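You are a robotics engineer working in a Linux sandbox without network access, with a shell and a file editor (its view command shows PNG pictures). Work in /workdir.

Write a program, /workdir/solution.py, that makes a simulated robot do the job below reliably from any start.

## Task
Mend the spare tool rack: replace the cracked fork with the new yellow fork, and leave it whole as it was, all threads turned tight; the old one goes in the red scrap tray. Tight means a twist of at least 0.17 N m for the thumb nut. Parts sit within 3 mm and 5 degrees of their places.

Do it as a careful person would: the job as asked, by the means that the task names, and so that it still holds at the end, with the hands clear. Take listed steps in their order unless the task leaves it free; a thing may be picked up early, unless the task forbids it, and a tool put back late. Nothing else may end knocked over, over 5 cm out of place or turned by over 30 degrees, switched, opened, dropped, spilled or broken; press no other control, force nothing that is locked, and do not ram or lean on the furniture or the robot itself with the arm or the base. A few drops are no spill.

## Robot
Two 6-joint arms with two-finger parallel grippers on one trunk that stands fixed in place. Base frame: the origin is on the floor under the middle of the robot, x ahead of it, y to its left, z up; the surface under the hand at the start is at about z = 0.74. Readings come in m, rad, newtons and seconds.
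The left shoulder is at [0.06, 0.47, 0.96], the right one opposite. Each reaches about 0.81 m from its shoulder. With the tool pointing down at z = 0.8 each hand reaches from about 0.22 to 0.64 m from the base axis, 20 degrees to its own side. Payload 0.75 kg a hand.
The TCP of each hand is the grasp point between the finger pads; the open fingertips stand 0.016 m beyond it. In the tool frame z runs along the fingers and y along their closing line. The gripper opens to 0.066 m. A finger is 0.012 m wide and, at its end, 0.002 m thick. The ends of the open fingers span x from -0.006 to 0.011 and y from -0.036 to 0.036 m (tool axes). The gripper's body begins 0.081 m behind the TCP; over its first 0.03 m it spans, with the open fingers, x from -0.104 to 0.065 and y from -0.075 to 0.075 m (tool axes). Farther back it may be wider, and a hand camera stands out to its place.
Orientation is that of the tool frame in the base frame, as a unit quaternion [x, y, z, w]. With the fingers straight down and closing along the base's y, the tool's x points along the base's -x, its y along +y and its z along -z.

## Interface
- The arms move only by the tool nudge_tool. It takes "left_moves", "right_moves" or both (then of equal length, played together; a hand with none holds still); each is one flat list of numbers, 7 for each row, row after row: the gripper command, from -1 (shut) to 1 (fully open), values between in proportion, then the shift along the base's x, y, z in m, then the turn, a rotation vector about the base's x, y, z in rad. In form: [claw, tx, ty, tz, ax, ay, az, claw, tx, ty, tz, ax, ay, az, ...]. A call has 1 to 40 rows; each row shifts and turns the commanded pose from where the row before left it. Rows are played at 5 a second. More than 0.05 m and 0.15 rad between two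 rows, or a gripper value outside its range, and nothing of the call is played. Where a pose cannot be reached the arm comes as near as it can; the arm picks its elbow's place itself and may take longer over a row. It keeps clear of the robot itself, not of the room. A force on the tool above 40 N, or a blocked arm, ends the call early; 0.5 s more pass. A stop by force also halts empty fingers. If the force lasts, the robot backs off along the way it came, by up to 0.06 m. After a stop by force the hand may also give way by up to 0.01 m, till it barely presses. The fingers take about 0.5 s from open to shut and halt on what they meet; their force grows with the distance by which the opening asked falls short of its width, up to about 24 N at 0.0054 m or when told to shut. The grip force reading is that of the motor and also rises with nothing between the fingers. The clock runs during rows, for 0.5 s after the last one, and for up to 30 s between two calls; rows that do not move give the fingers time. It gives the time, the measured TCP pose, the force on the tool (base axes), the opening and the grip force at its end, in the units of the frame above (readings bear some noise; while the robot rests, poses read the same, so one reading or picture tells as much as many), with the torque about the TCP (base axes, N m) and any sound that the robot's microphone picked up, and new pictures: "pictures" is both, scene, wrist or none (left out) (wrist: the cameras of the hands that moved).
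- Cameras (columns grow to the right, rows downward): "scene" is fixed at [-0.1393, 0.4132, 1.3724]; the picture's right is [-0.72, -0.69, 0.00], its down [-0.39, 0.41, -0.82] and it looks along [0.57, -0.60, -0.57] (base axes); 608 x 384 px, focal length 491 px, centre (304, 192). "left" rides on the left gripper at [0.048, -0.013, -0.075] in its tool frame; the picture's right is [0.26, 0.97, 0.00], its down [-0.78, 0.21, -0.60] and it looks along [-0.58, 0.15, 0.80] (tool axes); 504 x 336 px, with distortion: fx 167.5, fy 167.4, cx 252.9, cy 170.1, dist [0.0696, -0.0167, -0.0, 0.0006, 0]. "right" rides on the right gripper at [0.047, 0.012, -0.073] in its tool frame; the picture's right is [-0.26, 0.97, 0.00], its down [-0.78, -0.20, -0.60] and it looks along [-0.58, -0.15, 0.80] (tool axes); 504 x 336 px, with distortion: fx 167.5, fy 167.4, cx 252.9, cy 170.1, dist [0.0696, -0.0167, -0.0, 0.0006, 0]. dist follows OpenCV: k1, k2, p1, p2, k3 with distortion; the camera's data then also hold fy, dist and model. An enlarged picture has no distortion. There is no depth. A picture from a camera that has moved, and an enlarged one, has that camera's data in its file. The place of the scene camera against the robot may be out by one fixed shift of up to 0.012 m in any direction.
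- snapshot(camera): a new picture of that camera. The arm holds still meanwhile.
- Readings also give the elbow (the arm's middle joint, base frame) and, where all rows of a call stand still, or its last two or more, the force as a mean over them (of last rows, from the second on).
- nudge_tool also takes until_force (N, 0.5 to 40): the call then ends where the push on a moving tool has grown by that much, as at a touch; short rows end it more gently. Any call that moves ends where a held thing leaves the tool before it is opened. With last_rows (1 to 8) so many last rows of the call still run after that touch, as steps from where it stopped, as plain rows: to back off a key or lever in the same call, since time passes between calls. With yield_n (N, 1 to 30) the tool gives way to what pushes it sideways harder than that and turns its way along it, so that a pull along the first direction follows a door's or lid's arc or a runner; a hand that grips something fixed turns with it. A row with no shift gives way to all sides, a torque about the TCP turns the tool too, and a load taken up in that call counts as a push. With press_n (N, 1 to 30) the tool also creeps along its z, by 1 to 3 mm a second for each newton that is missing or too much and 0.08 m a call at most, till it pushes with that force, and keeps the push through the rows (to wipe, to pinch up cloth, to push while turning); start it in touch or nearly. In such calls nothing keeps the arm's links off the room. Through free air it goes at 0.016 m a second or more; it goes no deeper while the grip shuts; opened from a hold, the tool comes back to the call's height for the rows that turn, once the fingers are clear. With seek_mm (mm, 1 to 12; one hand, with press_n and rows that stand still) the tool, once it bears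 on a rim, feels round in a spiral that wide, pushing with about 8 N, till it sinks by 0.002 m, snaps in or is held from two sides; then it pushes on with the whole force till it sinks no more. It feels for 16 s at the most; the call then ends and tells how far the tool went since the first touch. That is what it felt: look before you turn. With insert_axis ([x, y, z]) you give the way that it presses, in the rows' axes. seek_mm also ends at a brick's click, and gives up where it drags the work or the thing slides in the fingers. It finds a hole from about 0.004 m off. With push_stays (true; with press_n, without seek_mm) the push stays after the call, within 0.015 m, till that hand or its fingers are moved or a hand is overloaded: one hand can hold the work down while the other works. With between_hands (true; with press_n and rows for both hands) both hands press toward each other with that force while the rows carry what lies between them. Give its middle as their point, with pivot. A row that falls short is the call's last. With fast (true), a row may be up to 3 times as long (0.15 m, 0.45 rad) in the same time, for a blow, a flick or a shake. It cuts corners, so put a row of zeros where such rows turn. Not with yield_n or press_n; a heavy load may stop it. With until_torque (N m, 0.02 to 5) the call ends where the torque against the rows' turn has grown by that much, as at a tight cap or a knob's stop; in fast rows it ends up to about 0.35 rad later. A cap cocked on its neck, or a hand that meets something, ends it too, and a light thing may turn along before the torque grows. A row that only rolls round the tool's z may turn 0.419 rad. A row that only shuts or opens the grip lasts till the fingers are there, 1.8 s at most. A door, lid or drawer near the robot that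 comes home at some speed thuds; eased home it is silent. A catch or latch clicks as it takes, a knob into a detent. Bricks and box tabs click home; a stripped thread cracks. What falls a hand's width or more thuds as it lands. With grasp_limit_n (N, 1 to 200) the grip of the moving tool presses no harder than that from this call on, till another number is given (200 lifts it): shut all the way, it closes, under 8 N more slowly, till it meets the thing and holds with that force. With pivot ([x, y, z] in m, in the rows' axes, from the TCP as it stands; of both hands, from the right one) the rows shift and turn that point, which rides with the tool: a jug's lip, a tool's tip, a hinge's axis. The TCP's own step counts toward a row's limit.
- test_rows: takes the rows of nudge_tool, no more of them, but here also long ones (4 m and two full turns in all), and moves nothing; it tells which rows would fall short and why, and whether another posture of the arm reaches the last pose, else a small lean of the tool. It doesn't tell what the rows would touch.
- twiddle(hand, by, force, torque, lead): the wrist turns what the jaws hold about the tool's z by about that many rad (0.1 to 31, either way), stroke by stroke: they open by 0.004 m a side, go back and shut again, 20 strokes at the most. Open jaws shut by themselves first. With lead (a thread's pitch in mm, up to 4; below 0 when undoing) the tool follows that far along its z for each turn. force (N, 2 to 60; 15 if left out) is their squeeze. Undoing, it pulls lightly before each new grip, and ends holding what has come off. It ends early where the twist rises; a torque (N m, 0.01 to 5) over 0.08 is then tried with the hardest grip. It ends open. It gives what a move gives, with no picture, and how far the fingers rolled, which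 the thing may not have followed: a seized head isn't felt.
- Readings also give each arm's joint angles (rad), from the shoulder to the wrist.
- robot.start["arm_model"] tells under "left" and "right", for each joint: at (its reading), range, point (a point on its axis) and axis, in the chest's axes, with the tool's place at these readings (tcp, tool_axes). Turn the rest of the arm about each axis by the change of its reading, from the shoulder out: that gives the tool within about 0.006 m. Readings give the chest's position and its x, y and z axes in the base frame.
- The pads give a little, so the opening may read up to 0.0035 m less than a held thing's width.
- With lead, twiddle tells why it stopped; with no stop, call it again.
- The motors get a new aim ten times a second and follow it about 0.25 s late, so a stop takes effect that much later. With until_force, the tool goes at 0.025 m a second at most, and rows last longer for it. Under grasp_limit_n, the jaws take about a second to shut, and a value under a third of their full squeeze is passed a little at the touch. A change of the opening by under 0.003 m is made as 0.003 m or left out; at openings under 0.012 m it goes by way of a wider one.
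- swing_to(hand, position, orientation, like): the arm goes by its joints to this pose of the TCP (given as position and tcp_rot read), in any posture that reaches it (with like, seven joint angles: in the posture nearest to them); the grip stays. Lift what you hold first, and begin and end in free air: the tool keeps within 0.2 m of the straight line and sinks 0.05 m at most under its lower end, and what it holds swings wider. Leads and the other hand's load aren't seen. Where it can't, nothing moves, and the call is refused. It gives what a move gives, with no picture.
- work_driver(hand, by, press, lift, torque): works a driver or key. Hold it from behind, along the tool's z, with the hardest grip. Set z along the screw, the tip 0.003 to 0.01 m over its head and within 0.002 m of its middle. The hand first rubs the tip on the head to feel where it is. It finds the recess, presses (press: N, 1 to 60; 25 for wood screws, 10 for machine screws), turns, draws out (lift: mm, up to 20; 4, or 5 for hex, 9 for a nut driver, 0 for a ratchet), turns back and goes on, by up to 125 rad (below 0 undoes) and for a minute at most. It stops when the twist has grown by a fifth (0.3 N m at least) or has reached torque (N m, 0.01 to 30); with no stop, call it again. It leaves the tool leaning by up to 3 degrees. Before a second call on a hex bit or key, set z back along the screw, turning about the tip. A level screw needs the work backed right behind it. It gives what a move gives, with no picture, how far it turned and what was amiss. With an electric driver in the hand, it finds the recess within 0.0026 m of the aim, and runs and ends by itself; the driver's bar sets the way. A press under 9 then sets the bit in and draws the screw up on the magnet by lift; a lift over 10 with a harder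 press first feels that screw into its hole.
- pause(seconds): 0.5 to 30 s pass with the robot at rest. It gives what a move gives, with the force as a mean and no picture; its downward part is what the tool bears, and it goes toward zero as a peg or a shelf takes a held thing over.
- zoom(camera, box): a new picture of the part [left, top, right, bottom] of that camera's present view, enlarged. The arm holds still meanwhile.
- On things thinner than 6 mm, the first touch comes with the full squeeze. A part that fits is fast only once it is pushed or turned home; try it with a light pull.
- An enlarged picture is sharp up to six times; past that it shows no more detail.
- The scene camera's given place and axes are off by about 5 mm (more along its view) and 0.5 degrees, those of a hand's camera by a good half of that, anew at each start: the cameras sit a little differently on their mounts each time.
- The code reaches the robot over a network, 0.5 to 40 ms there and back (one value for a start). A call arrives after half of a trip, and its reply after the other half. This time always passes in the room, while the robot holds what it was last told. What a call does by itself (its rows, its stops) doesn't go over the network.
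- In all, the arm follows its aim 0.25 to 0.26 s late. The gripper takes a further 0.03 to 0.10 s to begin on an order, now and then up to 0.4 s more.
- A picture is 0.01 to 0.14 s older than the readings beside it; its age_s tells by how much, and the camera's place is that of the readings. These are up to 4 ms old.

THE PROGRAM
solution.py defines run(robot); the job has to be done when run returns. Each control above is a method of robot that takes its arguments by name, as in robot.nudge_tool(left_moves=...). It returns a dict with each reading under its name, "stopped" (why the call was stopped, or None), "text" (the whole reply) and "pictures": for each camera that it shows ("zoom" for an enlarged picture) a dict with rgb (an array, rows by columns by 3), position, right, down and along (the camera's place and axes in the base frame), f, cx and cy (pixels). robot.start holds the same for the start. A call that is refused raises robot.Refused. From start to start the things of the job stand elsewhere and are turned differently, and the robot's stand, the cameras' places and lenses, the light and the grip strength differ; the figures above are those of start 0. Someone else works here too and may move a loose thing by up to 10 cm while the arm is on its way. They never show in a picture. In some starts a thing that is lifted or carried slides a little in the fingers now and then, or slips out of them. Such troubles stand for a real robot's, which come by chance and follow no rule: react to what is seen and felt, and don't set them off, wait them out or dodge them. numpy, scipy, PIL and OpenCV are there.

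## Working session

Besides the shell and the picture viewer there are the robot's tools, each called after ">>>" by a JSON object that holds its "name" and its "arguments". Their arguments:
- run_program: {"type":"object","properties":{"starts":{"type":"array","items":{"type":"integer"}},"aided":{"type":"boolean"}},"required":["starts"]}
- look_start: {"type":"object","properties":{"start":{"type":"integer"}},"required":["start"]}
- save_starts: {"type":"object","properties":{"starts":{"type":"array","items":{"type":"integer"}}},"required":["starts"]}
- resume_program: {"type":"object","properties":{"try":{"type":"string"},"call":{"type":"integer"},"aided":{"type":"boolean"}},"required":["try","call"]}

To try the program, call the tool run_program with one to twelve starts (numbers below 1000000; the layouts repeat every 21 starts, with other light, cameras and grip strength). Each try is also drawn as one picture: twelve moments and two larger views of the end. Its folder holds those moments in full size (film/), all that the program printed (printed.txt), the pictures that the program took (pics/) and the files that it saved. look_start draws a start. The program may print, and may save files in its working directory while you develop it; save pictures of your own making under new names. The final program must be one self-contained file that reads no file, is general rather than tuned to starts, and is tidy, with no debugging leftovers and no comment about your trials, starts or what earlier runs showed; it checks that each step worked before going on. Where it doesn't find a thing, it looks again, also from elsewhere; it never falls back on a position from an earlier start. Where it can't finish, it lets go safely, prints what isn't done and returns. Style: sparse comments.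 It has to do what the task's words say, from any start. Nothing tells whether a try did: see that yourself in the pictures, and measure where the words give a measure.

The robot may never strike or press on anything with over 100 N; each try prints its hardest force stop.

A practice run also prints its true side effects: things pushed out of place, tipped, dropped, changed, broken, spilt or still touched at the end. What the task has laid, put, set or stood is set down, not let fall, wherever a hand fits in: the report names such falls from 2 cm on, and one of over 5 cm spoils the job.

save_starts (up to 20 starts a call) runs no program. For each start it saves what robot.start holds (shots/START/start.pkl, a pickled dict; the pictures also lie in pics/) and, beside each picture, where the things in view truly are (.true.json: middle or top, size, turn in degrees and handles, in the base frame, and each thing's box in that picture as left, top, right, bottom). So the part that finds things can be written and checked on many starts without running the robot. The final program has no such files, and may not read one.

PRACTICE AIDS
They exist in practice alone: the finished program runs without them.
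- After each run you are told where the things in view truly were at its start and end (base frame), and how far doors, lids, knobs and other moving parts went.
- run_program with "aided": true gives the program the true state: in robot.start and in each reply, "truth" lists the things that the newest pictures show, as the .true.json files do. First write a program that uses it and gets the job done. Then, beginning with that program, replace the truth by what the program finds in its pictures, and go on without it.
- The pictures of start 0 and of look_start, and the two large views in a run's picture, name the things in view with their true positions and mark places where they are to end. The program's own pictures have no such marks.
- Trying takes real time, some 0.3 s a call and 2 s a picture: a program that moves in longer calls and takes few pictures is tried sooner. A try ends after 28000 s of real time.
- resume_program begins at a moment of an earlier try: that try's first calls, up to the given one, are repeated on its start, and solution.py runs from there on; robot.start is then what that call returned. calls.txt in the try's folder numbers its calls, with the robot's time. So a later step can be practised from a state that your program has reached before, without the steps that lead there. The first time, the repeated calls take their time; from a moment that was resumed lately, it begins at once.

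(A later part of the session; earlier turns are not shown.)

```bash
cd /workdir; cat src/world.py
```

```text
from collections import namedtuple
from find import *
from plan import *

TABLE_AREA = (-.25, .11, -.5, .37)
# How far the hand can lean either way before one of its cameras meets the table (degrees).
TILTS = (-30, 46)
# How far a part may be from where it is thought to be.
LOOSE, IN_HAND = spread_of(.005, .005, .003, .015, .015, .06), spread_of(.003, .001, .003, .05, .1, .03)
ON_STUD, IN_FORK = spread_of(.0003, .0003, .003, .002, .002, .002), spread_of(.008, .001, .001, .01, .03, .001)
HANGING = spread_of(.005, .005, .004, .04, .04, .001)


class Grasp(namedtuple('Grasp', 'hand T width')):
    """A hand, the pose of its fingertips on a part, and the part's width there."""

    @property
    def opening(self):
        return min(self.width + .012, OPEN)


class Part:
    def __init__(self, name, meshes, home=None, width=0., grip=(0, 0, 0), depth=0., turns=(0,)):
        self.name, self.meshes, self.home, self.width = name, meshes, home, width
        self.grip, self.depth, self.turns = shift(*grip), depth, turns
        self.T, self.mounted, self.hold, self.lie = home, home is not None, None, 0

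    @property
    def height(self):
        return max(m.verts[:, 2].max() for m in self.meshes)

    @property
    def hand(self):
        return self.hold and self.hold.hand

    @property
    def pose(self):
        return self.hand.tip @ inv(self.hold.T) if self.hold else self.T

    def rest(self, lie):
        self.lie = lie

    def items(self, T=np.eye(4)):
        return [(m, T) for m in self.meshes]

    def grasp(self, hand, tilt, azimuth=0):
        return Grasp(hand, self.grip @ tool((0, 0, 0), azimuth, tilt) @ shift(z=self.depth), self.width)


class Nut(Part):
    """A thumb nut; its frame stays level, and lie counts the quarter turns by which it has tipped over."""

    def __init__(self, y):
        super().__init__('thumb nut', [NUT], shift(0, y, FORK_H + STRIP_H), .022, depth=.002)
        self.stroke, self.tight = None, True
        self.rest(0)

    def rest(self, lie):
        self.lie, self.meshes, self.grip = lie, [NUT_SHAPES[lie]], shift(z=(.009, .0105, .0075)[lie])
        self.turns = range(0, 360, 180 if lie == 1 else 15)

    def grasp(self, hand, tilt, azimuth=0):
        """By its rim or, across a nut that lies on its side, by its two ends."""
        grasp = super().grasp(hand, tilt, azimuth)
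        ends = self.lie == 1 and abs(azimuth % 180 - 90) < 45
        return Grasp(hand, shift(-.002) @ grasp.T, .014) if ends else grasp

    def tipping_grasps(self, hands):
        """Grasps that lean as far toward the nut's top as the table allows."""
        return [self.grasp(hand, tilt, a + 180 * (tilt > 0)) for tilt in TILTS[::-1]
                for a in ([0] if self.lie == 1 else self.turns) for hand in hands]

    def tip_up(self):
        T = self.hold.T
        T = NUT_LIES[self.lie - 1] @ inv(NUT_LIES[self.lie]) @ turn(z=-np.arctan2(-T[1, 2], -T[0, 2])) @ T
        self.hold = self.hold._replace(T=T)
        self.rest(self.lie - 1)


class World(Rig):
    """What is known of the rack and the loose parts, in the frame of the cracked fork's station."""

    def __init__(self, robot):
        super().__init__(robot)
        self.middle, self.orange = 0., {}
        self.old = Part('cracked fork', [OLD_FORK], shift(), .064, (-.005, 0, .0045))
        self.new = Part('new fork', [FORK], shift(), .064, (-.005, 0, .0045))
        self.strip = Part('clamp strip', [STRIP], shift(0, 0, FORK_H), .062, (0, 0, .0045), 0, (0, 180))
        self.nuts = [Nut(STUD_Y), Nut(-STUD_Y)]
        self.holder = Part('tool holder', HOLDER, shift(SEAT_X), .03, (0, 0, .0225), .007)
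        self.tray = Part('scrap tray', TRAY)
        self.new.T, self.new.mounted = None, False
        self.parts = [self.old, self.new, self.strip, *self.nuts, self.holder, self.tray]

    def items(self, wanted):
        """The rack's fixed meshes and those of the wanted parts, with their poses."""
        out = [(m, shift(0, self.middle)) for m in (RAIL, BASE, TABLE_TOP)] + [(STUD, shift(0, y)) for y in (STUD_Y, -STUD_Y)]
        for y in self.middle + np.array([-PITCH, 0, PITCH]):
            out += station(y) if abs(y) > .01 else []
        return out + [item for p in self.parts if p.pose is not None and wanted(p) for item in p.items(p.pose)]

    def held(self, hand):
        return [item for p in self.parts if p.hand is hand for item in p.items(inv(p.hold.T))]

    def in_hand(self, hand):
        return next((p for p in self.parts if p.hand is hand), None)

    def other(self, hand):
        return self.hands[hand is self.hands[0]]

    def room(self, hand, *skip, alone=False, other_at=None):
        parts = self.items(lambda p: p.hand is not hand and p not in skip) + [(PLATFORM, hand.base)]
        parts += [(m, shift(0, self.middle) @ L) for m, L in KEEP_OUT]
        if not alone:
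            other = self.other(hand)
            q = other.q if other_at is None else other_at
            parts += [(m, other.tip_at(q)) for m in BODY_BOXES + [JAWS]] + [(FOREARM_BOX, other.base @ other.frames(q)[2])]
        return Room(parts)

    def open_room(self, hand, *skip):
        """The room once the other hand has made way, if it can."""
        return self.room(hand, *skip, alone=not self.held(self.other(hand)))

    def look(self, hand, least=.5):
        return hand.locate(self.items(lambda p: p.mounted), self.held(hand), least=least) > least

    def around(self, hand, part):
        """Everything but the part, as the hand's camera would see it."""
        hands = [hand] + [part.hand] * (part.hand is self.other(hand))
        jaws = [(m, h.tip @ L) for h in hands for m, L in fingers(h.width)]
        return self.items(lambda p: p is not part) + [(SHADE, shift(0, self.middle))] + jaws

    def close_up(self, hand, items, margin):
        P = apply(inv(hand.tip @ hand.mount), points_of(items))
        uv = P[:, :2] / np.maximum(P[:, 2:], .02)
        pad = margin / max(P[:, 2].min(), .04)
        low, high = np.clip([uv.min(0) - pad, uv.max(0) + pad], (-1.3, -1.), (1.3, .8)) * 168 + (252, 169)
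        half = np.clip(max((high - low) / (3, 2)), 50, 150) * np.array([1.5, 1])
        centre = np.clip((low + high) / 2, half, (504, 336) - half)
        return hand.look([int(v) for v in np.r_[centre - half, centre + half]])

    def measure(self, hand, part, spread, margin=.012, firm=False):
        """The part's pose by a close picture, and how well that fits; a farther pose has to fit clearly better."""
        views = [(self.close_up(hand, part.items(part.pose), margin), hand.tip @ hand.mount)]
        others, pivot = self.around(hand, part), part.hold.T if part.hold else part.grip
        refit = lambda T, scale, *reaches: fit(views, part.items(), T, spread * scale, others, reaches, pivot)[:2]
        better = lambda old, new: new if new[1] > old[1] + .08 else old
        best = refit(part.pose, .05, 8, 4, 3)
        best = better(refit(part.pose, 1e-6, 4), best) if firm else best
        best = better(best, refit(part.pose, 1, 30, 16, 8, 4, 3))
        # The holder's rings look alike, so it is also sought at other heights and leans.
        for lean in (0, -.2, .2, -.4, .4) if part is self.holder and part.hold else ():
            if not lean or best[1] < .45:
                seeds = [part.pose @ shift(x, 0, z) @ pivot @ turn(y=lean) @ inv(pivot)
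                         for x in (0, -.004, .004) for z in np.linspace(-.008, .008, 5)]
                T = max((refit(seed, 1, 12, 8, 4, 3) for seed in seeds), key=lambda found: found[1])[0]
                best = better(best, refit(T, 1, 8, 6, 4, 3))
        return best

    def travel(self, hand, T, width=None):
        for _ in range(3):
            hand.anchor()
            load = points_of(self.held(hand))
            path = self.room(hand).route(hand, T, max(hand.width, width or 0), load)
            done = hand.follow(joint_path([hand.q] + path, .016) if len(load) else path)
            self.check_hold(hand)
            if done:
                if gap(hand.tip, T)[0] > .008:
                    hand.swing(path[-1] - hand.lag(path[-1], 0))
                if width is not None:
                    hand.grip(width)
                return
        raise Trouble(f'the {hand.name} arm is blocked')

    def check_hold(self, hand):
        for part in self.parts:
            if part.hand is hand and hand.width < .4 * part.hold.width:
                part.T, part.hold, hand.load = part.pose, None, 0.
                raise Lost(part)

    def withdraw(self, hand):
        self.travel(hand, hand.base @ stand_by(hand))

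    def make_way(self, hand):
        other = self.other(hand)
        if not self.held(other) and gap(other.read, stand_by(other))[0] > .08:
            self.withdraw(other)

    def find_rack(self, hand):
        forks = [(FORK, shift(0, k * PITCH)) for k in (-1, 0, 1)]
        side, other = -hand.sign, self.other(hand)
        if other.name in self.orange:
            poses = [inv(hand.base) @ tool((x, self.middle + side * y, z), 15 * hand.sign, tilt)
                     for x, y, z, tilt in ((-.18, .05, .18, 30), (-.22, .1, .17, 40), (-.17, .12, .2, 20), (-.26, .03, .15, 50))]
        else:
            poses = [tool((x, side * y, z), 0, tilt) for x, y, z, tilt in
                     ((.29, .13, 1.06, 28), (.25, .25, 1.09, 20), (.3, 0, 1.06, 35), (.24, .13, 1.1, 15), (.3, .35, 1.08, 35))]
        calibrated = False
        for q in [hand.solve(T @ inv(TIP)) for T in poses]:
            if q[2] < LIMITS[2, 0] or not hand.swing(q):
                continue
            calibrated = calibrated or hand.calibrate()
            if not calibrated:
                continue
            view, best = hand.look(FULL), (.55, None)
            C, jaws = hand.read @ TIP @ hand.mount, [(m, hand.read @ TIP @ L) for m, L in fingers(hand.width)]
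            for score, T in candidates(view, C, forks, RAIL_Z, (.15, .75, -.5, .5), np.radians(np.arange(-72, 73, 4)), jaws):
                if score > .12:
                    G, share, _ = fit([(view, C)], rack_parts(), T, spread_of(*[.02] * 3, *[.06] * 3), jaws, (24, 16, 10, 6, 3))
                    best = max(best, (share, G), key=first)
            if best[1] is None:
                continue
            reds = np.array([redness(view, C, best[1] @ L) for _, L in forks])
            if np.isnan(reds).any() or reds.max() < np.median(reds) + .12:
                continue
            self.middle = (1 - reds.argmax()) * PITCH
            hand.base = inv(level(best[1], RAIL_Z) @ shift(0, -self.middle))
            seen = hand.base @ best[1] @ shift(0, -self.middle)
            if hand.locate(self.items(lambda p: p.mounted), view=view, guess=seen) > .55:
                self.orange[hand.name] = (reds.max() + np.median(reds)) / 2
                if other.name not in self.orange:
                    other.base = hand.base
                return True
        hand.swing(hand.solve(stand_by(hand)))
        return False

    def survey(self, hand, count):
        """Look at the rack from those postures in which the hand's pose is the least certain."""
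        room = self.room(hand)
        poses = [tool((-.05, self.middle, 0), a * hand.sign, tilt) @ turn(z=roll) @ shift(z=-back)
                 for a in (-25, 15, 55) for tilt, back in ((12, .15), (35, .16), (58, .14)) for roll in (-1.2, 0, 1.2)]
        poses = [T for T in poses if room.rate(hand, [T], OPEN) >= 1 and room.clearance(hand, hand.joints(T), OPEN) > .03]
        for _ in range(min(count, len(poses))):
            doubts = [hand.doubt(hand.solve(inv(hand.base) @ T @ inv(TIP)) - hand.x[6:12]) for T in poses]
            T = poses.pop(int(np.argmax(doubts)))
            if hand.joints(T) is not None:
                self.travel(hand, T)
                self.look(hand, .6)

    def spot(self, hand, part, view):
        """Look for a loose part on the table in a picture."""
        C, others = hand.tip @ hand.mount, self.around(hand, part)
        yaws = np.radians(np.arange(0, 360 / len(part.turns), 5)) if part not in self.nuts else [0.]
        hiding = [item for item in others if item[0] is not TABLE_TOP]
        best = 1.15, None
        for score, T in candidates(view, C, part.items(), TABLE_Z, TABLE_AREA, yaws, hiding):
            if score < .3:
                break
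            G, share, _ = fit([(view, C)], part.items(), T, spread_of(.008, .008, .002, .01, .01, .08), others, (10, 6, 3))
            self.note(f'spot {score:.2f} {share:.2f}', hand, hand.tip, part)
            if part in (self.old, self.new) and (redness(view, C, G) > self.orange[hand.name]) != (part is self.old):
                continue
            best = max(best, (score + share * (share > .4), G), key=first)
        if best[1] is not None:
            part.T = level(best[1], TABLE_Z)
        return best[1] is not None

    def look_for(self, hands, part, place):
        """Look for a part from above a place on the table."""
        rooms = {hand: self.open_room(hand) for hand in hands}
        for tilt, azimuth, hand in product((0, 10, 20, 30, 40), (0, 30, 60), hands):
            T = tool((*place, TABLE_Z), azimuth * hand.sign, tilt) @ shift(z=-.22 / np.cos(np.radians(tilt)))
            if rooms[hand].rate(hand, [T], OPEN) > .7:
                self.make_way(hand)
                self.travel(hand, T, None if self.held(hand) else OPEN)
                return self.spot(hand, part, hand.look(FULL))
        return False

    def search(self, hands, part):
        """Look over the table, at the last known place first, until a loose part is found."""
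        near = np.array([-.17, self.middle]) if part.T is None else part.T[:2, 3]
        places, part.T = [np.clip(near, (-.19, -.42), (0, .3))], None
        part.rest(0)
        for xs, y0 in (((-.17, -.04), -.36), ((-.22, -.1, .02), -.28)):
            grid = [(x, y + self.middle) for x in xs for y in np.arange(y0, .33, .16) if x < -.09 or abs(y) > .16]
            places += sorted(grid, key=lambda p: np.linalg.norm(p - near))
        for place in places:
            for again in range(4):
                if not self.look_for(hands, part, place):
                    break
                place, moved = part.T[:2, 3], np.linalg.norm(part.T[:2, 3] - place)
                if again and moved < .015:
                    if part in self.nuts:
                        self.examine(hands, part)
                    return
        raise Gone(f'the {part.name} is not to be seen')

    def examine(self, hands, nut):
        """Tell from close pictures whether a nut stands, lies on its side or lies on its head."""
        guesses, seen = [(0, 0), (2, 0)] + [(1, a) for a in np.radians(np.arange(0, 360, 20))], {}
        for tilt, azimuth, hand in product((35, 20, 5, 48), (0, 45, -45, 90, -90), hands):
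            T = tool(nut.T[:3, 3], azimuth * hand.sign, tilt) @ shift(z=-.055)
            if len(seen) < 3 and azimuth * hand.sign not in seen and self.open_room(hand).rate(hand, [T], OPEN) > .3:
                self.make_way(hand)
                self.travel(hand, T, None if self.held(hand) else OPEN)
                place = shift(*self.measure(hand, nut, LOOSE)[0][:2, 3], TABLE_Z)
                view, others = self.close_up(hand, nut.items(place), .012), self.around(hand, nut)
                seen[azimuth * hand.sign] = [match_nut(view, hand.tip @ hand.mount, place @ turn(z=yaw), lie, others)
                                             for lie, yaw in guesses]
        if seen:
            best = np.argmax([sum(found[k][0] for found in seen.values()) for k in range(len(guesses))])
            nut.T = level(max((found[best] for found in seen.values()), key=first)[1], TABLE_Z)
            nut.rest(guesses[best][0])
            self.note(f'true lie {nut.lie}', hand, hand.tip, nut)


class Gone(Trouble):
    pass


class Lost(Trouble):
    def __init__(self, part):
        super().__init__(f'the {part.name} is not where it should be')
        self.part = part


def stand_by(hand):
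    return tool((.26, -.36 * hand.sign, 1.07), 0, 10)


def off_the_table(G):
    """The fingertips' pose, pitched back to a lean that the table allows."""
    tilt = np.degrees(np.arctan2(-G[2, 0], -G[2, 2]))
    return G @ turn(y=np.radians(tilt - np.clip(tilt, *TILTS)))


def level(T, z):
    return shift(*T[:2, 3], z) @ turn(z=np.arctan2(T[1, 0], T[0, 0]))
```

```bash
cd /workdir; cat src/arm.py src/eye.py src/find.py
```

```text
import numpy as np
from scipy.spatial.transform import Rotation as Rot
from vis import *

UPPER, FOREARM, HAND = np.array([.06, 0, .3]), .3, .1997
LIMITS = np.array([[-3.0, 3.0], [-1.75, 1.17], [.5, 3.0], [-2.9, 2.9], [.15, 2.12], [-3.0, 3.0]])
STIFFNESS = np.array([43, 265, 227, 78, 37, 10.4])
LEVERS = np.array([.55, .55, .4, .2, .2, .05])
WRIST_TO_TOOL = turn(y=np.pi / 2)
OPEN = .066


class Trouble(Exception):
    pass


def between(A, B, t):
    v = Rot.from_matrix(B[:3, :3] @ A[:3, :3].T).as_rotvec()
    return pose(turn(*t * v)[:3, :3] @ A[:3, :3], A[:3, 3] + t * (B[:3, 3] - A[:3, 3]))


def gap(A, B):
    d = untwist(inv(A) @ B)
    return np.linalg.norm(d[:3]), np.linalg.norm(d[3:])


class Chain:
    def __init__(self, name):
        self.name, self.sign = name, -1 if name == 'left' else 1
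        self.shoulder = np.array([.06, -.47 * self.sign, .96])

    def frames(self, q):
        s = self.sign
        steps = [turn(y=q[1]), shift(*UPPER) @ turn(y=q[2] - np.pi / 2), shift(FOREARM) @ turn(x=s * q[3]),
                 turn(y=q[4]), turn(x=s * q[5])]
        out = [pose(None, self.shoulder) @ turn(z=s * q[0])]
        for step in steps:
            out.append(out[-1] @ step)
        return out

    def fk(self, q):
        return self.frames(q)[-1] @ shift(HAND) @ WRIST_TO_TOOL

    def torques(self, q, force, reach=HAND):
        """Joint torques of a force (base axes) that acts this far from the wrist."""
        F, s = self.frames(q), self.sign
        axes = [s * F[0][:3, 2], F[1][:3, 1], F[2][:3, 1], s * F[3][:3, 0], F[4][:3, 1], s * F[5][:3, 0]]
        return (np.cross(apply(F[5], (reach, 0, 0)) - np.array(F)[:, :3, 3], force) * axes).sum(1)

    def solve(self, T):
        v = T[:3, 3] - HAND * T[:3, 2] - self.shoulder
        upper, offset = np.linalg.norm(UPPER), np.arctan2(UPPER[0], UPPER[2])
        bend = np.arccos(np.clip((v @ v - upper ** 2 - FOREARM ** 2) / (2 * upper * FOREARM), -1, 1))
        rise = np.arctan2(v[2], np.hypot(*v[:2])) \
            + np.arctan2(FOREARM * np.sin(bend), upper + FOREARM * np.cos(bend))
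        waist, lean, elbow = np.arctan2(v[1], v[0]), np.pi / 2 - rise - offset, bend + offset
        A = (inv(turn(z=waist) @ turn(y=lean + elbow - np.pi / 2)) @ T @ inv(WRIST_TO_TOOL))[:3, :3]
        return np.array([self.sign * waist, lean, elbow, self.sign * np.arctan2(A[1, 0], -A[2, 0]),
                         np.arccos(np.clip(A[0, 0], -1, 1)), self.sign * np.arctan2(A[0, 1], A[0, 2])])


class Arm(Chain):
    """Steers an arm by its joints, making up for their sag and friction."""

    def __init__(self, rig, name):
        super().__init__(name)
        self.rig, self.claw, self.load = rig, 1., 0.
        self.trim = np.zeros((2, 6))
        self.note(rig.robot.start)
        self.cmd, self.nudges = self.q.copy(), 0

    def note(self, reply):
        get = lambda key: reply[f'{self.name}_{key}']
        self.read = pose(Rot.from_quat(get('tcp_rot')).as_matrix(), get('position'))
        self.q, self.width, self.force = self.solve(self.read), get('width'), np.array(get('ft_force'))
        self.torque = np.array(get('torque'))

    def lag(self, q, way):
        """How far each joint stays beyond its command when it goes up (1), down (-1) or stands (0)."""
        lever = self.torques(q, (0, 0, -1), .1)
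        middle = MM * (np.array([0, -2, 7, 0, 0, 0]) + np.array([0, 53, 0, 60, 30, 0]) * lever)
        half = MM * (np.array([2.3, 5, 9, 4, 5.5, 4.5]) + np.array([0, 30, 0, 0, 0, 0]) * abs(lever))
        weight = self.torques(q, (0, 0, -self.load)) / STIFFNESS
        return middle + weight - way * half + (1 + way) / 2 * self.trim[0] + (1 - way) / 2 * self.trim[1]

    def swing(self, q):
        """Go to q by the joints; False if the robot refuses, as it does close to the other hand."""
        T = self.fk(q)
        try:
            self.rig.call('swing_to', hand=self.name, position=T[:3, 3].tolist(), like=np.insert(q, 2, 0).tolist(),
                          orientation=Rot.from_matrix(T[:3, :3]).as_quat().tolist())
        except Trouble:
            return False
        self.cmd, self.nudges = q.copy(), 0
        return True

    def anchor(self):
        """Give the command afresh, since small errors add up from one nudge to the next."""
        if self.nudges > 4:
            self.swing(self.cmd)

    def play(self, steps, **options):
        """Play (joint command, opening) steps; False if the robot stopped early."""
        rows, last = [], self.fk(self.cmd)
        for q, width in steps:
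            T = self.fk(q)
            d, a = T[:3, 3] - last[:3, 3], Rot.from_matrix(T[:3, :3] @ last[:3, :3].T).as_rotvec()
            n = int(max(np.linalg.norm(d) / .048, np.linalg.norm(a) / .145)) + 1
            self.claw = self.claw if width is None else float(np.clip(2 * width / OPEN - 1, -1, 1))
            rows += [([self.claw, *np.round(d / n, 7), *np.round(a / n, 7)], q)] * n
            last = T
        for k in range(0, len(rows), 40):
            flat = [float(x) for row, _ in rows[k:k + 40] for x in row]
            reply = self.rig.call('nudge_tool', **{self.name + '_moves': flat}, pictures='none', **options)
            self.cmd, self.nudges = rows[k:k + 40][-1][1].copy(), self.nudges + 1
            if reply['stopped']:
                print(f'{self.name} hand: {reply["stopped"]}')
                self.cmd = self.q.copy()
                self.swing(self.q - self.lag(self.q, 0))
                return False
        return True

    def steps(self, path, force=(0, 0, 0), slack=.0003):
        """Commands that take the joints along a path, and the way each joint last went."""
        out, q, way = [], self.q, np.zeros(6)
        for k, aim in enumerate(path):
            ahead = path[min(k + 2, len(path) - 1)] - q
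            new = np.where((abs(ahead) * LEVERS > slack) | (way * ahead > 0), np.sign(ahead), 0)
            push = self.torques(aim, force) / STIFFNESS
            if k == 0:
                out.append((q - self.lag(q, new) + push, None))
            way, q = new, np.where(new * (aim - q) > 0, aim, q)
            out.append((q - self.lag(q, way) + push, None))
        return out, way

    def follow(self, path, rest=2, learn=0., force=(0, 0, 0), slack=.0003, width=None, **options):
        steps, way = self.steps(path, force, slack)
        first = [] if width is None else [(self.cmd, width)]
        done = self.play(first + steps + steps[-1:] * rest, **options)
        if done:
            miss = np.clip(self.q - path[-1], -.01, .01)
            self.trim = np.clip(self.trim + learn * miss * [way > 0, way < 0], -.018, .018)
        return done

    def grip(self, width, **options):
        self.play([(self.cmd, width)], **options)
        return self.width

    def relax(self):
        self.play([(self.q - self.lag(self.q, 0), None)])
from arm import *
from model import *

FULL, WIDE, TIPS = (20, 0, 484, 309), (60, 10, 444, 266), (170, 90, 340, 203)
TIP = shift(.003, 0, .016)
# What the motors' readings may be off by: the rack's pose, the joints' zeros, their give, and a local rest.
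DOUBT = np.array([.02, .02, .006, .005, .005, .06] + [.03] * 6 + [.01, .05, .03, .03] + [.0006] * 3 + [.002] * 3)


def tool(p, azimuth=0, tilt=0):
    """Pose of the fingertips at p, the hand leaning by tilt toward -x turned by azimuth (degrees)."""
    return pose(None, p) @ turn(z=np.radians(azimuth)) @ turn(y=np.pi - np.radians(tilt))


class Hand(Arm):
    """An arm that learns from its camera where its fingertips truly are in the rack's frame."""

    def __init__(self, rig, name):
        super().__init__(rig, name)
        self.mount, self.base = inv(self.read @ TIP) @ View(rig.robot.start['pictures'][name]).T, np.eye(4)
        self.x, self.P, self.seen_at = np.zeros(len(DOUBT)), np.diag(DOUBT ** 2), self.q

    def tip_at(self, q, x=None):
        x = self.x if x is None else x
        give = np.r_[0, x[12:16], 0] * self.torques(q, (0, 0, -1), .1)
        return twist(x[:6]) @ self.base @ self.fk(q + x[6:12] + give) @ TIP @ twist(x[16:] * self.nearness(q))

    def nearness(self, q):
        return np.exp(-np.sum(np.square(q - self.seen_at)) / .3)

    @property
    def tip(self):
        return self.tip_at(self.q)

    def joints(self, T):
        """The joint readings that put the fingertips at T, or None."""
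        aim = inv(twist(self.x[:6]) @ self.base)
        exact = self.solve(aim @ T @ inv(TIP))
        if exact[2] < LIMITS[2, 0] - .05:
            return None
        q = exact - self.x[6:12]
        for _ in range(2):
            q = q + exact - self.solve(aim @ self.tip_at(q) @ inv(TIP))
        return q if (q > LIMITS[:, 0]).all() and (q < LIMITS[:, 1]).all() else None

    def path(self, poses):
        out = [self.joints(T) for T in poses]
        if any(q is None for q in out):
            raise Trouble('a pose is out of reach')
        return out

    def line(self, T, step=.02, start=None):
        start = self.tip if start is None else start
        d, a = gap(start, T)
        n = int(max(d / step, a / (6 * step))) + 1
        return [between(start, T, (k + 1) / n) for k in range(n)]

    def move(self, T, step=.02, **options):
        return self.follow(self.path(self.line(T, step)), **options)

    def settle(self, T, tolerance=.0008, point=(0, 0, 0), tries=6):
        """Move to T in free air until a point of the hand is within the tolerance."""
        miss = lambda: np.linalg.norm(apply(self.tip, point) - apply(T, point))
        for _ in range(tries):
            self.anchor()
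            if miss() < tolerance and gap(self.tip, T)[1] < 15 * tolerance:
                break
            self.move(T, .006 if miss() < .03 else .02, learn=.35 if miss() < .03 else 0, slack=tolerance / 2)
        return miss()

    def sink(self, T, tolerance=.0007):
        """Come down onto T in free air, so that the joints can go on downward without turning back."""
        for _ in range(4):
            self.move(raised(T, .005), .004, learn=.2)
            self.anchor()
            self.move(T, .003, learn=.4)
            if np.linalg.norm((self.tip - T)[:3, 3] * (1, 1, .3)) < tolerance:
                break

    def look(self, box=WIDE):
        """An enlarged picture, with fresh readings, since the arms creep while they rest."""
        self.rig.call('pause', seconds=.5)
        return View(self.rig.robot.zoom(camera=self.name, box=list(box))['pictures']['zoom'])

    def calibrate(self):
        view, parts = self.look(TIPS), fingers(self.width)
        along = self.mount[:3, 2]
        for seed in (0, .006, -.006, .012, -.012):
            K, share, _ = fit([(view, self.mount)], parts, pose(None, seed * along), spread_of(*[.005] * 3, *[.003] * 3),
                              reaches=(36, 24, 12, 6, 3, 3), pivot=self.mount)
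            if share > .8:
                self.mount = inv(K) @ self.mount
                return True
        return False

    def jacobian(self, q):
        back = inv(self.tip_at(q))
        return np.array([untwist(back @ self.tip_at(q, self.x + 1e-5 * e)) / 1e-5 for e in np.eye(len(DOUBT))]).T

    def doubt(self, q):
        J = self.jacobian(q)
        return np.sqrt(np.diag(J @ self.P @ J.T) @ [1, 1, 1, .01, .01, .01])

    def locate(self, parts, held=(), view=None, least=.55, guess=None):
        """Correct the hand's own pose by a picture of the rack; returns how well the picture fitted."""
        view = view or self.look()
        keep = np.r_[np.ones(16), np.full(6, .9 * self.nearness(self.q))]
        self.x, self.P = self.x * keep, self.P * np.outer(keep, keep) + np.diag((1 - keep ** 2) * DOUBT ** 2)
        self.seen_at = self.q
        T, J = self.tip, self.jacobian(self.q)
        S = J @ self.P @ J.T
        others = [(m, T @ L) for m, L in fingers(self.width) + list(held)]
        for reaches in [(10, 5, 3)] * int(guess is not None or self.doubt(self.q) < .003) + [(30, 20, 12, 6, 3), (50, 36, 24, 16, 10, 6, 3)]:
            G, share, left = fit([(view, T @ self.mount)], parts, np.eye(4), S, others, reaches, T, guess)
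            if share > least:
                gain = self.P @ J.T @ np.linalg.inv(S)
                self.x = self.x + gain @ untwist(inv(T) @ inv(G) @ T)
                self.P = self.P - gain @ (S - left) @ gain.T
                break
        return share


class Rig:
    def __init__(self, robot):
        self.robot = robot
        self.hands = [Hand(self, name) for name in ('left', 'right')]

    def call(self, control, **arguments):
        try:
            reply = getattr(self.robot, control)(**arguments)
        except self.robot.Refused as refusal:
            raise Trouble(f'the robot refuses: {refusal}') from None
        for hand in self.hands:
            hand.note(reply)
        return reply
from model import *

CELL, UNSEEN = .0025, .3


def likeness(view, look, hidden):
    """How much each pixel looks like the material rather than like the table, from 0 to 1."""
    table = ~hidden & (view.yellow > .2) & (view.yellow < .7)
    lighter, redder = (image - (np.median(image[table]) if table.any() else 0)
                       for image in (view.bright, view.red - .6 * view.yellow))
    if look == RED:
        like = (redder - .12) / .12
    elif look == DARK:
        like = np.minimum((-lighter - .15) / .3, (.45 - view.yellow) / .15)
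    else:
        like = np.minimum((view.yellow + .3 * np.clip(lighter, 0, 1) - .52) / .2, (1. - view.red) / .2)
    return np.where(hidden, UNSEEN, np.clip(like, 0, 1)).astype(np.float32)


def stencil(parts, yaw):
    """Kernel that weighs the parts, seen from above, against a band around them."""
    size = int(max(np.linalg.norm(apply(L, m.verts)[:, :2], axis=1).max() for m, L in parts) / CELL) + 12
    inner = np.zeros((2 * size + 1,) * 2, np.uint8)
    for mesh, L in parts:
        P = apply(turn(z=yaw) @ L, mesh.verts)[:, :2] / CELL + size
        for face in mesh.faces:
            cv2.fillPoly(inner, [np.round(P[face] * 16).astype(np.int32)], 1, shift=4)
    band = cv2.dilate(inner, None, iterations=max(4, int(np.sqrt(inner.sum()) / 5) - 1)) - inner
    inner = cv2.erode(inner, np.ones((2, 2), np.uint8))
    return (inner / inner.sum() - band / band.sum()).astype(np.float32)


def candidates(view, C, parts, z, area, yaws, others=()):
    """Scores and poses, best first, at which level parts with their base at height z match the picture."""
    index, _ = render(view, [(m, inv(C) @ L) for m, L in others])
    hidden = cv2.dilate((index >= 0).astype(np.uint8), np.ones((7, 7), np.uint8)) > 0
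    xs, ys = np.arange(*area[:2], CELL), np.arange(*area[2:], CELL)
    height = z + .6 * max(m.verts[:, 2].max() for m, _ in parts)
    P = apply(inv(C), np.stack([*np.meshgrid(xs, ys), np.full((len(ys), len(xs)), height)], -1))
    uv = np.clip(view.project(P), -10, 2000).astype(np.float32)
    plan = cv2.remap(likeness(view, parts[0][0].look, hidden), uv[..., 0], uv[..., 1], cv2.INTER_LINEAR,
                     borderValue=UNSEEN)
    scores = np.array([cv2.filter2D(plan, -1, stencil(parts, yaw), borderType=cv2.BORDER_CONSTANT) for yaw in yaws])
    best, out = scores.max(0), []
    for _ in range(3):
        j, i = np.unravel_index(best.argmax(), best.shape)
        out.append((best[j, i], shift(xs[i], ys[j], z) @ turn(z=yaws[scores[:, j, i].argmax()])))
        best[max(j - 8, 0):j + 9, max(i - 8, 0):i + 9] = -1
    return out


def bore_contrast(view, T):
    """How dark the bore shows in the nearer end of a nut at T in the camera's frame."""
    a, end = np.linspace(0, 2 * np.pi, 16, endpoint=False), .014 * (T[:3, 2] @ T[:3, 3] < 0)
    rings = np.array([np.c_[r * np.cos(a), r * np.sin(a), np.full(16, end)] for r in (.001, .002, .004, .005)])
    light = map_coordinates(view.bright, view.project(apply(T, rings)).T[::-1], order=1, mode='nearest').mean(0)
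    return light[2:].mean() - light[:2].mean()


def match_nut(view, C, T, lie, others):
    """How well a nut that lies in this way near T explains a close picture, and its pose."""
    fits = [fit([(view, C)], [(NUT_SHAPES[lie], shift())], shift(*step) @ T, spread_of(.005, .005, .003, .01, .01, .2),
                others, (12, 8, 4, 3), shift(z=.009)) for step in ((0, 0), (.003, 0), (-.003, 0), (0, .003), (0, -.003))]
    G, share, _ = max(fits, key=lambda found: found[1])
    return share + .3 * bore_contrast(view, inv(C) @ G @ NUT_LIES[lie]), G


def redness(view, C, T):
    """The hue of the plate of a fork at T: the redder, the higher."""
    spots = np.array([(x, y, FORK_H) for x in (-.034, -.028, -.022, -.016) for y in (-.026, -.019, -.012, .012, .019, .026)])
    uv = view.project(apply(inv(C) @ T, spots))
    red, yellow = (map_coordinates(im, uv.T[::-1], order=1, mode='constant') for im in (view.red, view.yellow))
    seen = yellow > .45
    return np.median(red[seen] / yellow[seen]) if seen.sum() > 3 else np.nan
```

```bash
cd /workdir; cat src/model.py src/plan.py src/dev.py src/head.py src/main.py src/main_dev.py mk.sh res.py
```

```text
from vis import *

# Rack frame: origin between the studs of the middle fork on the rail's top, x to the back, z up.
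PITCH, STUD_Y, SEAT_X, TABLE_Z, RAIL_Z = .1085, .022, -.057, -.105, .845
FORK_H, STRIP_H, FLAT, KNOB_Z = .009, .008, .0215, .0776


def fork_mesh(look):
    arc = [(-57 + 19 * np.cos(a), 19 * np.sin(a)) for a in np.linspace(np.pi / 2, .39, 6)]
    half = [(25, 32), (-62, 31.9), (-80, 31.4), (-98, 30.3), (-99.7, 28.5), (-99.7, 24), (-98, 22.3),
            (-74.5, 16.1), (-62, 18.9)] + arc + [(-28, 6.1)]
    return prism(half + [(x, -y) for x, y in half[::-1]], 0, 9, look)


FORK, OLD_FORK = fork_mesh(YELLOW), fork_mesh(ORANGE)
STRIP = box(-9, 9, -31, 31, 0, 8, DARK, .7)
NUT = lathe([(7, 0), (7, 4), (11, 4.01), (11, 14)], BRASS, .7)
# From the nut's own frame to a level one on the table, as it stands, lies on its side or lies on its head.
NUT_LIES = [shift(z=h) @ turn(y=k * np.pi / 2) @ shift(z=-.009) for k, h in enumerate((.009, .0105, .005))]
NUT_SHAPES = [Mesh(apply(L, NUT.verts) / MM, NUT.faces, BRASS, NUT.trust) for L in NUT_LIES]
STUD = lathe([(3, 0), (3, 26.5), (2, 28)], STEEL, 0, 10)
RAIL = box(-33, 25, -154, 154, -99, 0, WHITE, .3)
BASE = box(-37.5, 32, -179, 179, -105, -99, DARK, .3)
HOLDER = [lathe([(15.4, 12), (8.6, 60)], STEEL, .3),
          lathe([(23, 9), (23, 12)], STEEL, .3),
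          lathe([(18, -2), (18, 9)], STEEL, 0),
          lathe([(23, -5), (23, -2)], STEEL, 0),
          lathe([(12, -15), (12, -5)], STEEL, 0),
          lathe([(8, 60.5), (7.8, 64.6), (4, 64.61), (4, 74.5), (5.7, 76), (5.7, 79.3), (4, 81.6)], DARK, .5, 12),
          lathe([(17, -42), (17, -20)], DARK, .3),
          lathe([(5, -75), (5, -42)], BRASS, 0, 8)]
SHADE = box(25, 74, -200, 200, -105, -15, DARK, 0)
TABLE_TOP = box(-250, 60, -700, 350, -200, -105, TABLE, 0)
TRAY = [box(-79, 79, -61, 61, 0, 2, RED), box(-79, -75, -61, 61, 0, 25, RED), box(75, 79, -61, 61, 0, 25, RED),
        box(-79, 79, -61, -57, 0, 25, RED), box(-79, 79, 57, 61, 0, 25, RED)]


def station(y, fork=FORK, strip=True, nuts=(-1, 1), holder=True):
    parts = [(STUD, shift(0, y + s * STUD_Y)) for s in (-1, 1) if s not in nuts]
    parts += [(NUT, shift(0, y + s * STUD_Y, FORK_H + STRIP_H)) for s in nuts]
    parts += [(fork, shift(0, y))] if fork else []
    parts += [(STRIP, shift(0, y, FORK_H))] if strip else []
    return parts + ([(m, shift(SEAT_X, y)) for m in HOLDER] if holder else [])


def rack_parts(**middle):
    return station(0, **middle) + station(PITCH) + station(-PITCH) + [(m, np.eye(4)) for m in (RAIL, BASE, TABLE_TOP)]


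def finger_meshes(s):
    flip = lambda ring: [(x, s * y, z) for x, y, z in ring[::s]]
    tip = loft([flip([(-13.1, 3, -14), (13.4, 3, -14), (13.4, 15.9, -14), (-6, 14, -14)]),
                flip([(-2.1, 0, 15.9), (7.7, 0, 16), (7.7, 1.95, 16), (-2.1, 1.95, 15.9)])], FINGER)
    neck = [(-12.5, 3.3, -13), (13, 3.3, -13), (13, 15, -13), (-25, 6, -50), (17, 6, -38), (17, 27, -38), (-20, 25, -50)]
    root = [(-22, 6, -50), (-22, 26, -50)] + [(x, y, z) for x, z in ((18, -35), (28, -42), (28, -52), (20, -82), (-16, -82))
                                              for y in (4, 27)]
    return [tip] + [hull(flip(part), FINGER, 0) for part in (neck, root)]


FINGERS = {s: finger_meshes(s) for s in (-1, 1)}


def fingers(width):
    return [(m, shift(-.003, s * width / 2, -.016)) for s in (-1, 1) for m in FINGERS[s]]
from itertools import cycle, islice, product
from eye import *


def shell(mesh, step=.018):
    """Points on the surface of a mesh's bounding box."""
    low, high = mesh.verts.min(0), mesh.verts.max(0)
    P = np.stack(np.meshgrid(*[np.linspace(a, b, int((b - a) / step) + 2) for a, b in zip(low, high)]), -1).reshape(-1, 3)
    return P[((P == low) | (P == high)).any(1)]


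def points_of(parts):
    return np.concatenate([np.zeros((0, 3))] + [apply(L, shell(m)) for m, L in parts])


BODY_BOXES = [box(*size, UNKNOWN) for size in ((-25, 31, -75, 75, -124, -97), (-115, -25, -24, 24, -166, -108),
                                                (31, 62, -26, 26, -116, -86), (-35, 35, -35, 35, -250, -124))]
BODY = np.concatenate([shell(m, step) for m, step in zip(BODY_BOXES, (.016, .02, .012, .03))])
JAWS, FOREARM_BOX = box(-26, 25, -50, 50, -97, 0, UNKNOWN), box(-30, 330, -35, 35, -35, 35, UNKNOWN)
FINGER_POINTS = np.concatenate([shell(box(*size, UNKNOWN), step) for size, step in (
    ((-10, 7, 1, 9, -15.1, -15), .016), ((-16, 10, 3, 16, -30.1, -30), .016), ((-26, 25, 4, 27, -97, -54), .022))])
# The instruction board behind the rack and the neighbouring job to its right.
KEEP_OUT = [(box(0, 100, -220, 220, -130, 350, UNKNOWN), shift(.076) @ turn(y=.48)),
            (box(55, 200, -220, 220, -105, -40, UNKNOWN), np.eye(4)),
            (box(-250, 300, -900, -470, -105, 30, UNKNOWN), np.eye(4))]
PLATFORM = box(-300, 185, -800, 800, 0, 835, UNKNOWN)


class Room:
    """Obstacles as boxes, and an arm's distance from them."""

    def __init__(self, parts):
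        low, high = (np.array([f(m.verts, axis=0) for m, _ in parts]) for f in (np.min, np.max))
        back = np.array([inv(L) for _, L in parts])
        self.axes = back[:, :3, :3].reshape(-1, 3).T.astype(np.float32)
        self.offset = (back[:, :3, 3] - (low + high) / 2).ravel().astype(np.float32)
        self.half = ((high - low) / 2).ravel().astype(np.float32)

    def distance(self, P):
        d = (np.abs(P.astype(np.float32) @ self.axes + self.offset) - self.half).reshape(len(P), -1, 3)
        outside = np.maximum(d, 0)
        square = np.einsum('ijk,ijk->ij', outside, outside).min(1, initial=1)
        return np.sqrt(square) if square.all() else np.sqrt(square) + np.minimum(d.max(2).min(1), 0)

    def clearance(self, hand, q, width, extra=()):
        """Least distance of the hand, its forearm and extra points of the hand from the obstacles."""
        T, F = hand.tip_at(q), hand.frames(q)
        jaw = FINGER_POINTS + (0, width / 2, 0)
        P = apply(T, np.concatenate([jaw, jaw * (1, -1, 1), BODY, np.reshape(extra, (-1, 3))]))
        forearm = apply(T @ inv(F[5] @ shift(HAND) @ WRIST_TO_TOOL @ TIP), np.linspace(F[2][:3, 3], F[3][:3, 3], 8))
        d = self.distance(np.concatenate([P, forearm]))
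        return min(2 * d[:2 * len(jaw)].min(), d[2 * len(jaw):-8].min(), d[-8:].min() - .04)

    def rate(self, hand, poses, width):
        """Above 0 if the hand can take all these poses; 1 if it does so with ease."""
        score = 1.
        for T in poses:
            q = hand.joints(T)
            if q is None:
                return 0.
            score = min(score, (q[2] - LIMITS[2, 0]) / .2, (q - LIMITS[:, 0]).min() / .2, (LIMITS[:, 1] - q).min() / .2,
                        (self.clearance(hand, q, width) - .003) / .01)
            if score <= 0:
                return 0.
        return score

    def route(self, hand, T, width, extra=()):
        """Joint path to T that keeps clear of the obstacles."""
        goal = hand.path([T])[0]
        tips = np.array([(x, y * (width / 2 + .002), 0) for x in (-.005, .005) for y in (-1, 1)])
        extra = np.concatenate([tips, np.reshape(extra, (-1, 3))])
        ends = [(q, self.clearance(hand, q, width, extra) - .001) for q in (hand.q, goal)]
        need = lambda q: min(.015, *[room + .15 * np.linalg.norm((q - end) * LEVERS) for end, room in ends])
        best = -.008, None
        for poses in detours(hand.tip, T):
            path = joint_path([q for q in (hand.q, *map(hand.joints, poses), goal) if q is not None])
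            spare = 1.
            for q in path:
                spare = min(spare, self.clearance(hand, q, width, extra) - need(q))
                if spare <= best[0]:
                    break
            if spare >= 0:
                return path
            best = max(best, (spare, path), key=first)
        if best[1] is None:
            raise Trouble('there is no free way')
        return best[1]


def detours(start, goal):
    """Poses to go by: first higher ones nearer to the robot, then any."""
    lift = lambda A, x, z: shift(min(x - A[0, 3], 0), 0, max(z - A[2, 3], 0)) @ A
    for x, z in [(1, -1)] + [(x, z) for z in (-.06, -.02, .03, .08, .13, .18) for x in (1, -.16, -.21)]:
        legs = [[lift(A, 1, z), A @ shift(z=-.05), lift(A, x, -1) if x < 0 else shift(-.04) @ A] for A in (start, goal)]
        for A, B in product(*legs):
            yield A, lift(A, x, z), lift(B, x, z), B
    for near, far, last in np.random.default_rng(0).uniform((-.1, -.1, 0), (.05, .1, .15), (500, 3, 3)):
        yield shift(*near / 2) @ start, shift(*2 * far) @ between(start, goal, .5), shift(*last / 2) @ goal


def joint_path(stops, step=.025):
    path = []
    for a, b in zip(stops, stops[1:]):
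        length = max(np.linalg.norm((b - a) * LEVERS), abs(b - a).max() * step / .12)
        if length > 1e-4:
            path += list(np.linspace(a, b, int(length / step) + 2)[1:])
    return path or stops[-1:]
class Dev(Job):
    def note(self,what,hand,G,part):
        s='%3d %5.0f %-9s %s w%.1f'%(self.robot.n,self.robot.t,what,off(hand,G),hand.width*1000)
        if what.split()[0] in TRUE and getattr(self,'rack',None) is not None:
            self.robot.snapshot(camera=hand.name); c={'cracked fork':(-.018,0,.0045),'new fork':(-.018,0,.0045),'clamp strip':(0,0,.004),'thumb nut':(0,0,.007),'tool holder':(0,0,.004)}[part.name]
            P=part.pose@shift(*c); s+=' | %s | %s'%(fmt(P),tru(self,{'new fork':'yellow fork'}.get(part.name,part.name),P[:3,3],.03))
        print(s)
    def persist(self,step,*a):
        t=time.process_time(); name=step.__name__+'_'+'_'.join(getattr(x,'name','').split(' ')[0] for x in a[:1])
        print('=== %s call %d t %.0f'%(name,self.robot.n,self.robot.t)); dump(self,'%d_%s'%(self.robot.n,name)); super().persist(step,*a)
    def keep(self,hand,part=None,T=None):
        items=self.items(lambda p:p is not part)+(part.items(T) if part else [])+[(m,hand.tip@L) for m,L in fingers(hand.width)]
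        CAMS[self.robot.n]=(hand.tip@hand.mount,[(REG[id(m)],L) for m,L in items],hand.tip); pickle.dump(CAMS,open('cams.pkl','wb'))
    def spot(self,hand,part,view):
        ok=super().spot(hand,part,view); print('    spot',self.robot.n,part.name,ok and fmt(part.T)); self.keep(hand); return ok
    def measure(self,hand,part,*a,**k):
        T,share=super().measure(hand,part,*a,**k); self.keep(hand,part,T); print('    measure',self.robot.n,part.name,'%.2f'%share,fmt(inv(part.pose@part.grip)@T@part.grip)); return T,share
    def look(self,hand,least=.5):
        T=hand.tip; share=hand.locate(self.items(lambda p: p.mounted), self.held(hand), least=least); self.keep(hand); print('    look',self.robot.n,'%.2f'%share,off(hand,T)); return share>least
CAMS={}; REG={id(eval(k)):k for k in 'NUT_SHAPES[0] NUT_SHAPES[1] NUT_SHAPES[2] FORK OLD_FORK STRIP NUT STUD RAIL BASE TABLE_TOP'.split()+['HOLDER[%d]'%i for i in range(len(HOLDER))]+['TRAY[%d]'%i for i in range(5)]+['FINGERS[%d][%d]'%(s,i) for s in(-1,1) for i in range(3)]}
TRUE={'held','lies','pulled','out','parked','down','over','probe','seat','true'}
import builtins, traceback
LOG=[]
def print(*a,**k):
    s=' '.join(str(x) for x in a); LOG.append(s); open('log.txt','a').write(s+'\n')
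def run(robot):
    t=time.process_time()
    try: main(robot)
    except Exception as e: print(traceback.format_exc()); LOG.append(repr(e))
    builtins.print(LOG[-1][:200],'| cpu',int(time.process_time()-t))
def _wrap():
    follow,play,swing=Arm.follow,Arm.play,Arm.swing
    def rec(**k): pickle.dump(k,open('servo.pkl','ab'))
    def f(self,path,*a,**k): self._aim=(np.array(path),k); r=follow(self,path,*a,**k); self._aim=None; return r
    def p(self,steps,**k):
        q0,c0,tr=self.q.copy(),self.cmd.copy(),self.trim.copy(); r=play(self,steps,**k)
        rec(n=self.rig.robot.n,t=self.rig.robot.t,name=self.name,q0=q0,c0=c0,trim=tr,steps=np.array([s[0] for s in steps]),q=self.q.copy(),cmd=self.cmd.copy(),aim=getattr(self,'_aim',None),ok=r,load=self.load,force=self.force,width=self.width,text=self.rig.robot.last['text'][:300],tip=self.tip); return r
    def s(self,q):
        q0,c0=self.q.copy(),self.cmd.copy(); r=swing(self,q); rec(n=self.rig.robot.n,t=self.rig.robot.t,name=self.name,q0=q0,c0=c0,q=self.q.copy(),cmd=self.cmd.copy(),swing=True); return r
    Arm.follow,Arm.play,Arm.swing=f,p,s
_wrap()
import base64, pickle, time, zlib
np.set_printoptions(precision=1, suppress=True, linewidth=170)
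def fmt(T):
    v=untwist(T); return '%s %s'%(v[:3]*1000, np.degrees(v[3:]))
def off(a,T):
    return '%s %s'%((a.tip[:3,3]-T[:3,3])*1000, np.degrees(untwist(a.tip@inv(T))[3:]))
class Spy:
    def __init__(self,robot,n=0):
        self.r,self.start,self.Refused,self.n,self.t,self.truth=robot,robot.start,robot.Refused,n,0,{}
        self.last=robot.start
    def __getattr__(self,k):
        def f(**a):
            self.n+=1; r=getattr(self.r,k)(**a); self.t=r.get('time_s',self.t); self.last=r
            if 'sound' in r['text'] or 'heard' in r['text']: print('   SOUND',self.n,[l for l in r['text'].split('\n') if 'sound' in l or 'heard' in l])
            return r
        return f
def truerack(robot):
    f=[t for t in robot.start.get('truth',[]) if t['name']=='cracked fork']
    return pose(None,f[0]['centre'])@turn(z=np.radians(f[0]['yaw']-90))@shift(.018,0,-.004) if f else None
def tru(w,name,near=None,r=.05):
    out=[]
    if getattr(w,'rack',None) is None: return out
    for t in w.robot.last.get('truth',[]):
        if 'centre' not in t: continue
        c=apply(inv(w.rack),t['centre'])
        if name in t['name'] and (near is None or np.linalg.norm(c[:2]-near[:2])<r):
            out.append('%s yaw %.0f tilt %s'%(c*1000,(t['yaw']-np.degrees(np.arctan2(w.rack[1,0],w.rack[0,0]))-90+180)%360-180,t['tilt']))
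    return out
PLAIN=(int,float,bool,str,np.ndarray,np.generic,tuple,dict,type(None))
def dump(w,name=None):
    objs=[w]+w.hands+w.parts
    ix=lambda v:[i for i,x in enumerate(objs) if x is v][0]
    def enc(o): return {k:(('@',ix(v)) if any(v is x for x in objs) else ('G',ix(v.hand),v.T,v.width) if isinstance(v,Grasp) else v) for k,v in o.__dict__.items() if k not in ('_aim','reply','grip','home','width','depth','turns','height') and (isinstance(v,PLAIN) or any(v is x for x in objs))}
    pickle.dump((w.robot.n,[enc(o) for o in objs]),open('ck_%s.pkl'%(name or w.robot.n),'wb'))
def restore(cls,robot,blob):
    n,st=pickle.loads(zlib.decompress(base64.b64decode(blob)))
    spy=Spy(robot,n); fake=dict(robot.start); z=dict(rgb=np.zeros((8,8,3),np.uint8),f=1,cx=1,cy=1,right=[1,0,0],down=[0,1,0],along=[0,0,1],position=[0,0,0])
    fake['pictures']={'left':z,'right':z}
    if 'left_position' not in fake: fake.update(robot.pause(seconds=.5)); fake['pictures']={'left':z,'right':z}; spy.n+=1
    spy.start=fake; w=cls(spy); objs=[w]+w.hands+w.parts
    for o,d in zip(objs,st):
        for k,v in d.items():
            tag=v[0] if isinstance(v,tuple) and v and isinstance(v[0],str) else None
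            setattr(o,k,objs[v[1]] if tag=='@' else Grasp(objs[v[1]],*v[2:]) if tag=='G' else v)
    for h in w.hands: h.note(fake)
    for n in w.nuts: n.rest(n.lie)
    for h in w.hands: h.swing(h.q-h.lag(h.q,0))
    return w
from job import *


def run(robot):
    job = Job(robot)
    try:
        job.mend()
    except Exception as trouble:
        print(f'Giving up: {trouble}')
        job.give_up()
    print('Not done: ' + '; '.join(job.undone()) if job.undone() else 'The rack is mended.')
def main(robot):
    w=Dev(Spy(robot)); w.rack=truerack(robot)
    try: w.mend()
    except Exception as e:
        print(traceback.format_exc()); why=repr(e); w.give_up(); print('FAILED',why,w.undone(),w.robot.n,w.robot.t)
    else: print('DONE',w.undone(),w.robot.n,w.robot.t)
python3 build.py vis model arm eye find plan world job head src/dev.py ${1:-/tmp/main.py} && python3 -c "import solution"
import sys,glob,base64,zlib,os,pickle
d=glob.glob(f'runs/{sys.argv[1]}*')[0]; raw=open(f'{d}/ck_{sys.argv[2]}.pkl','rb').read()
print(os.path.basename(d),'call',pickle.loads(raw)[0])
open('/tmp/blob.py','w').write('BLOB="%s"\n'%base64.b64encode(zlib.compress(raw)).decode())
os.system('python3 build.py vis model arm eye find plan world job head src/dev.py /tmp/blob.py /tmp/main.py && python3 -c "import solution"')
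```

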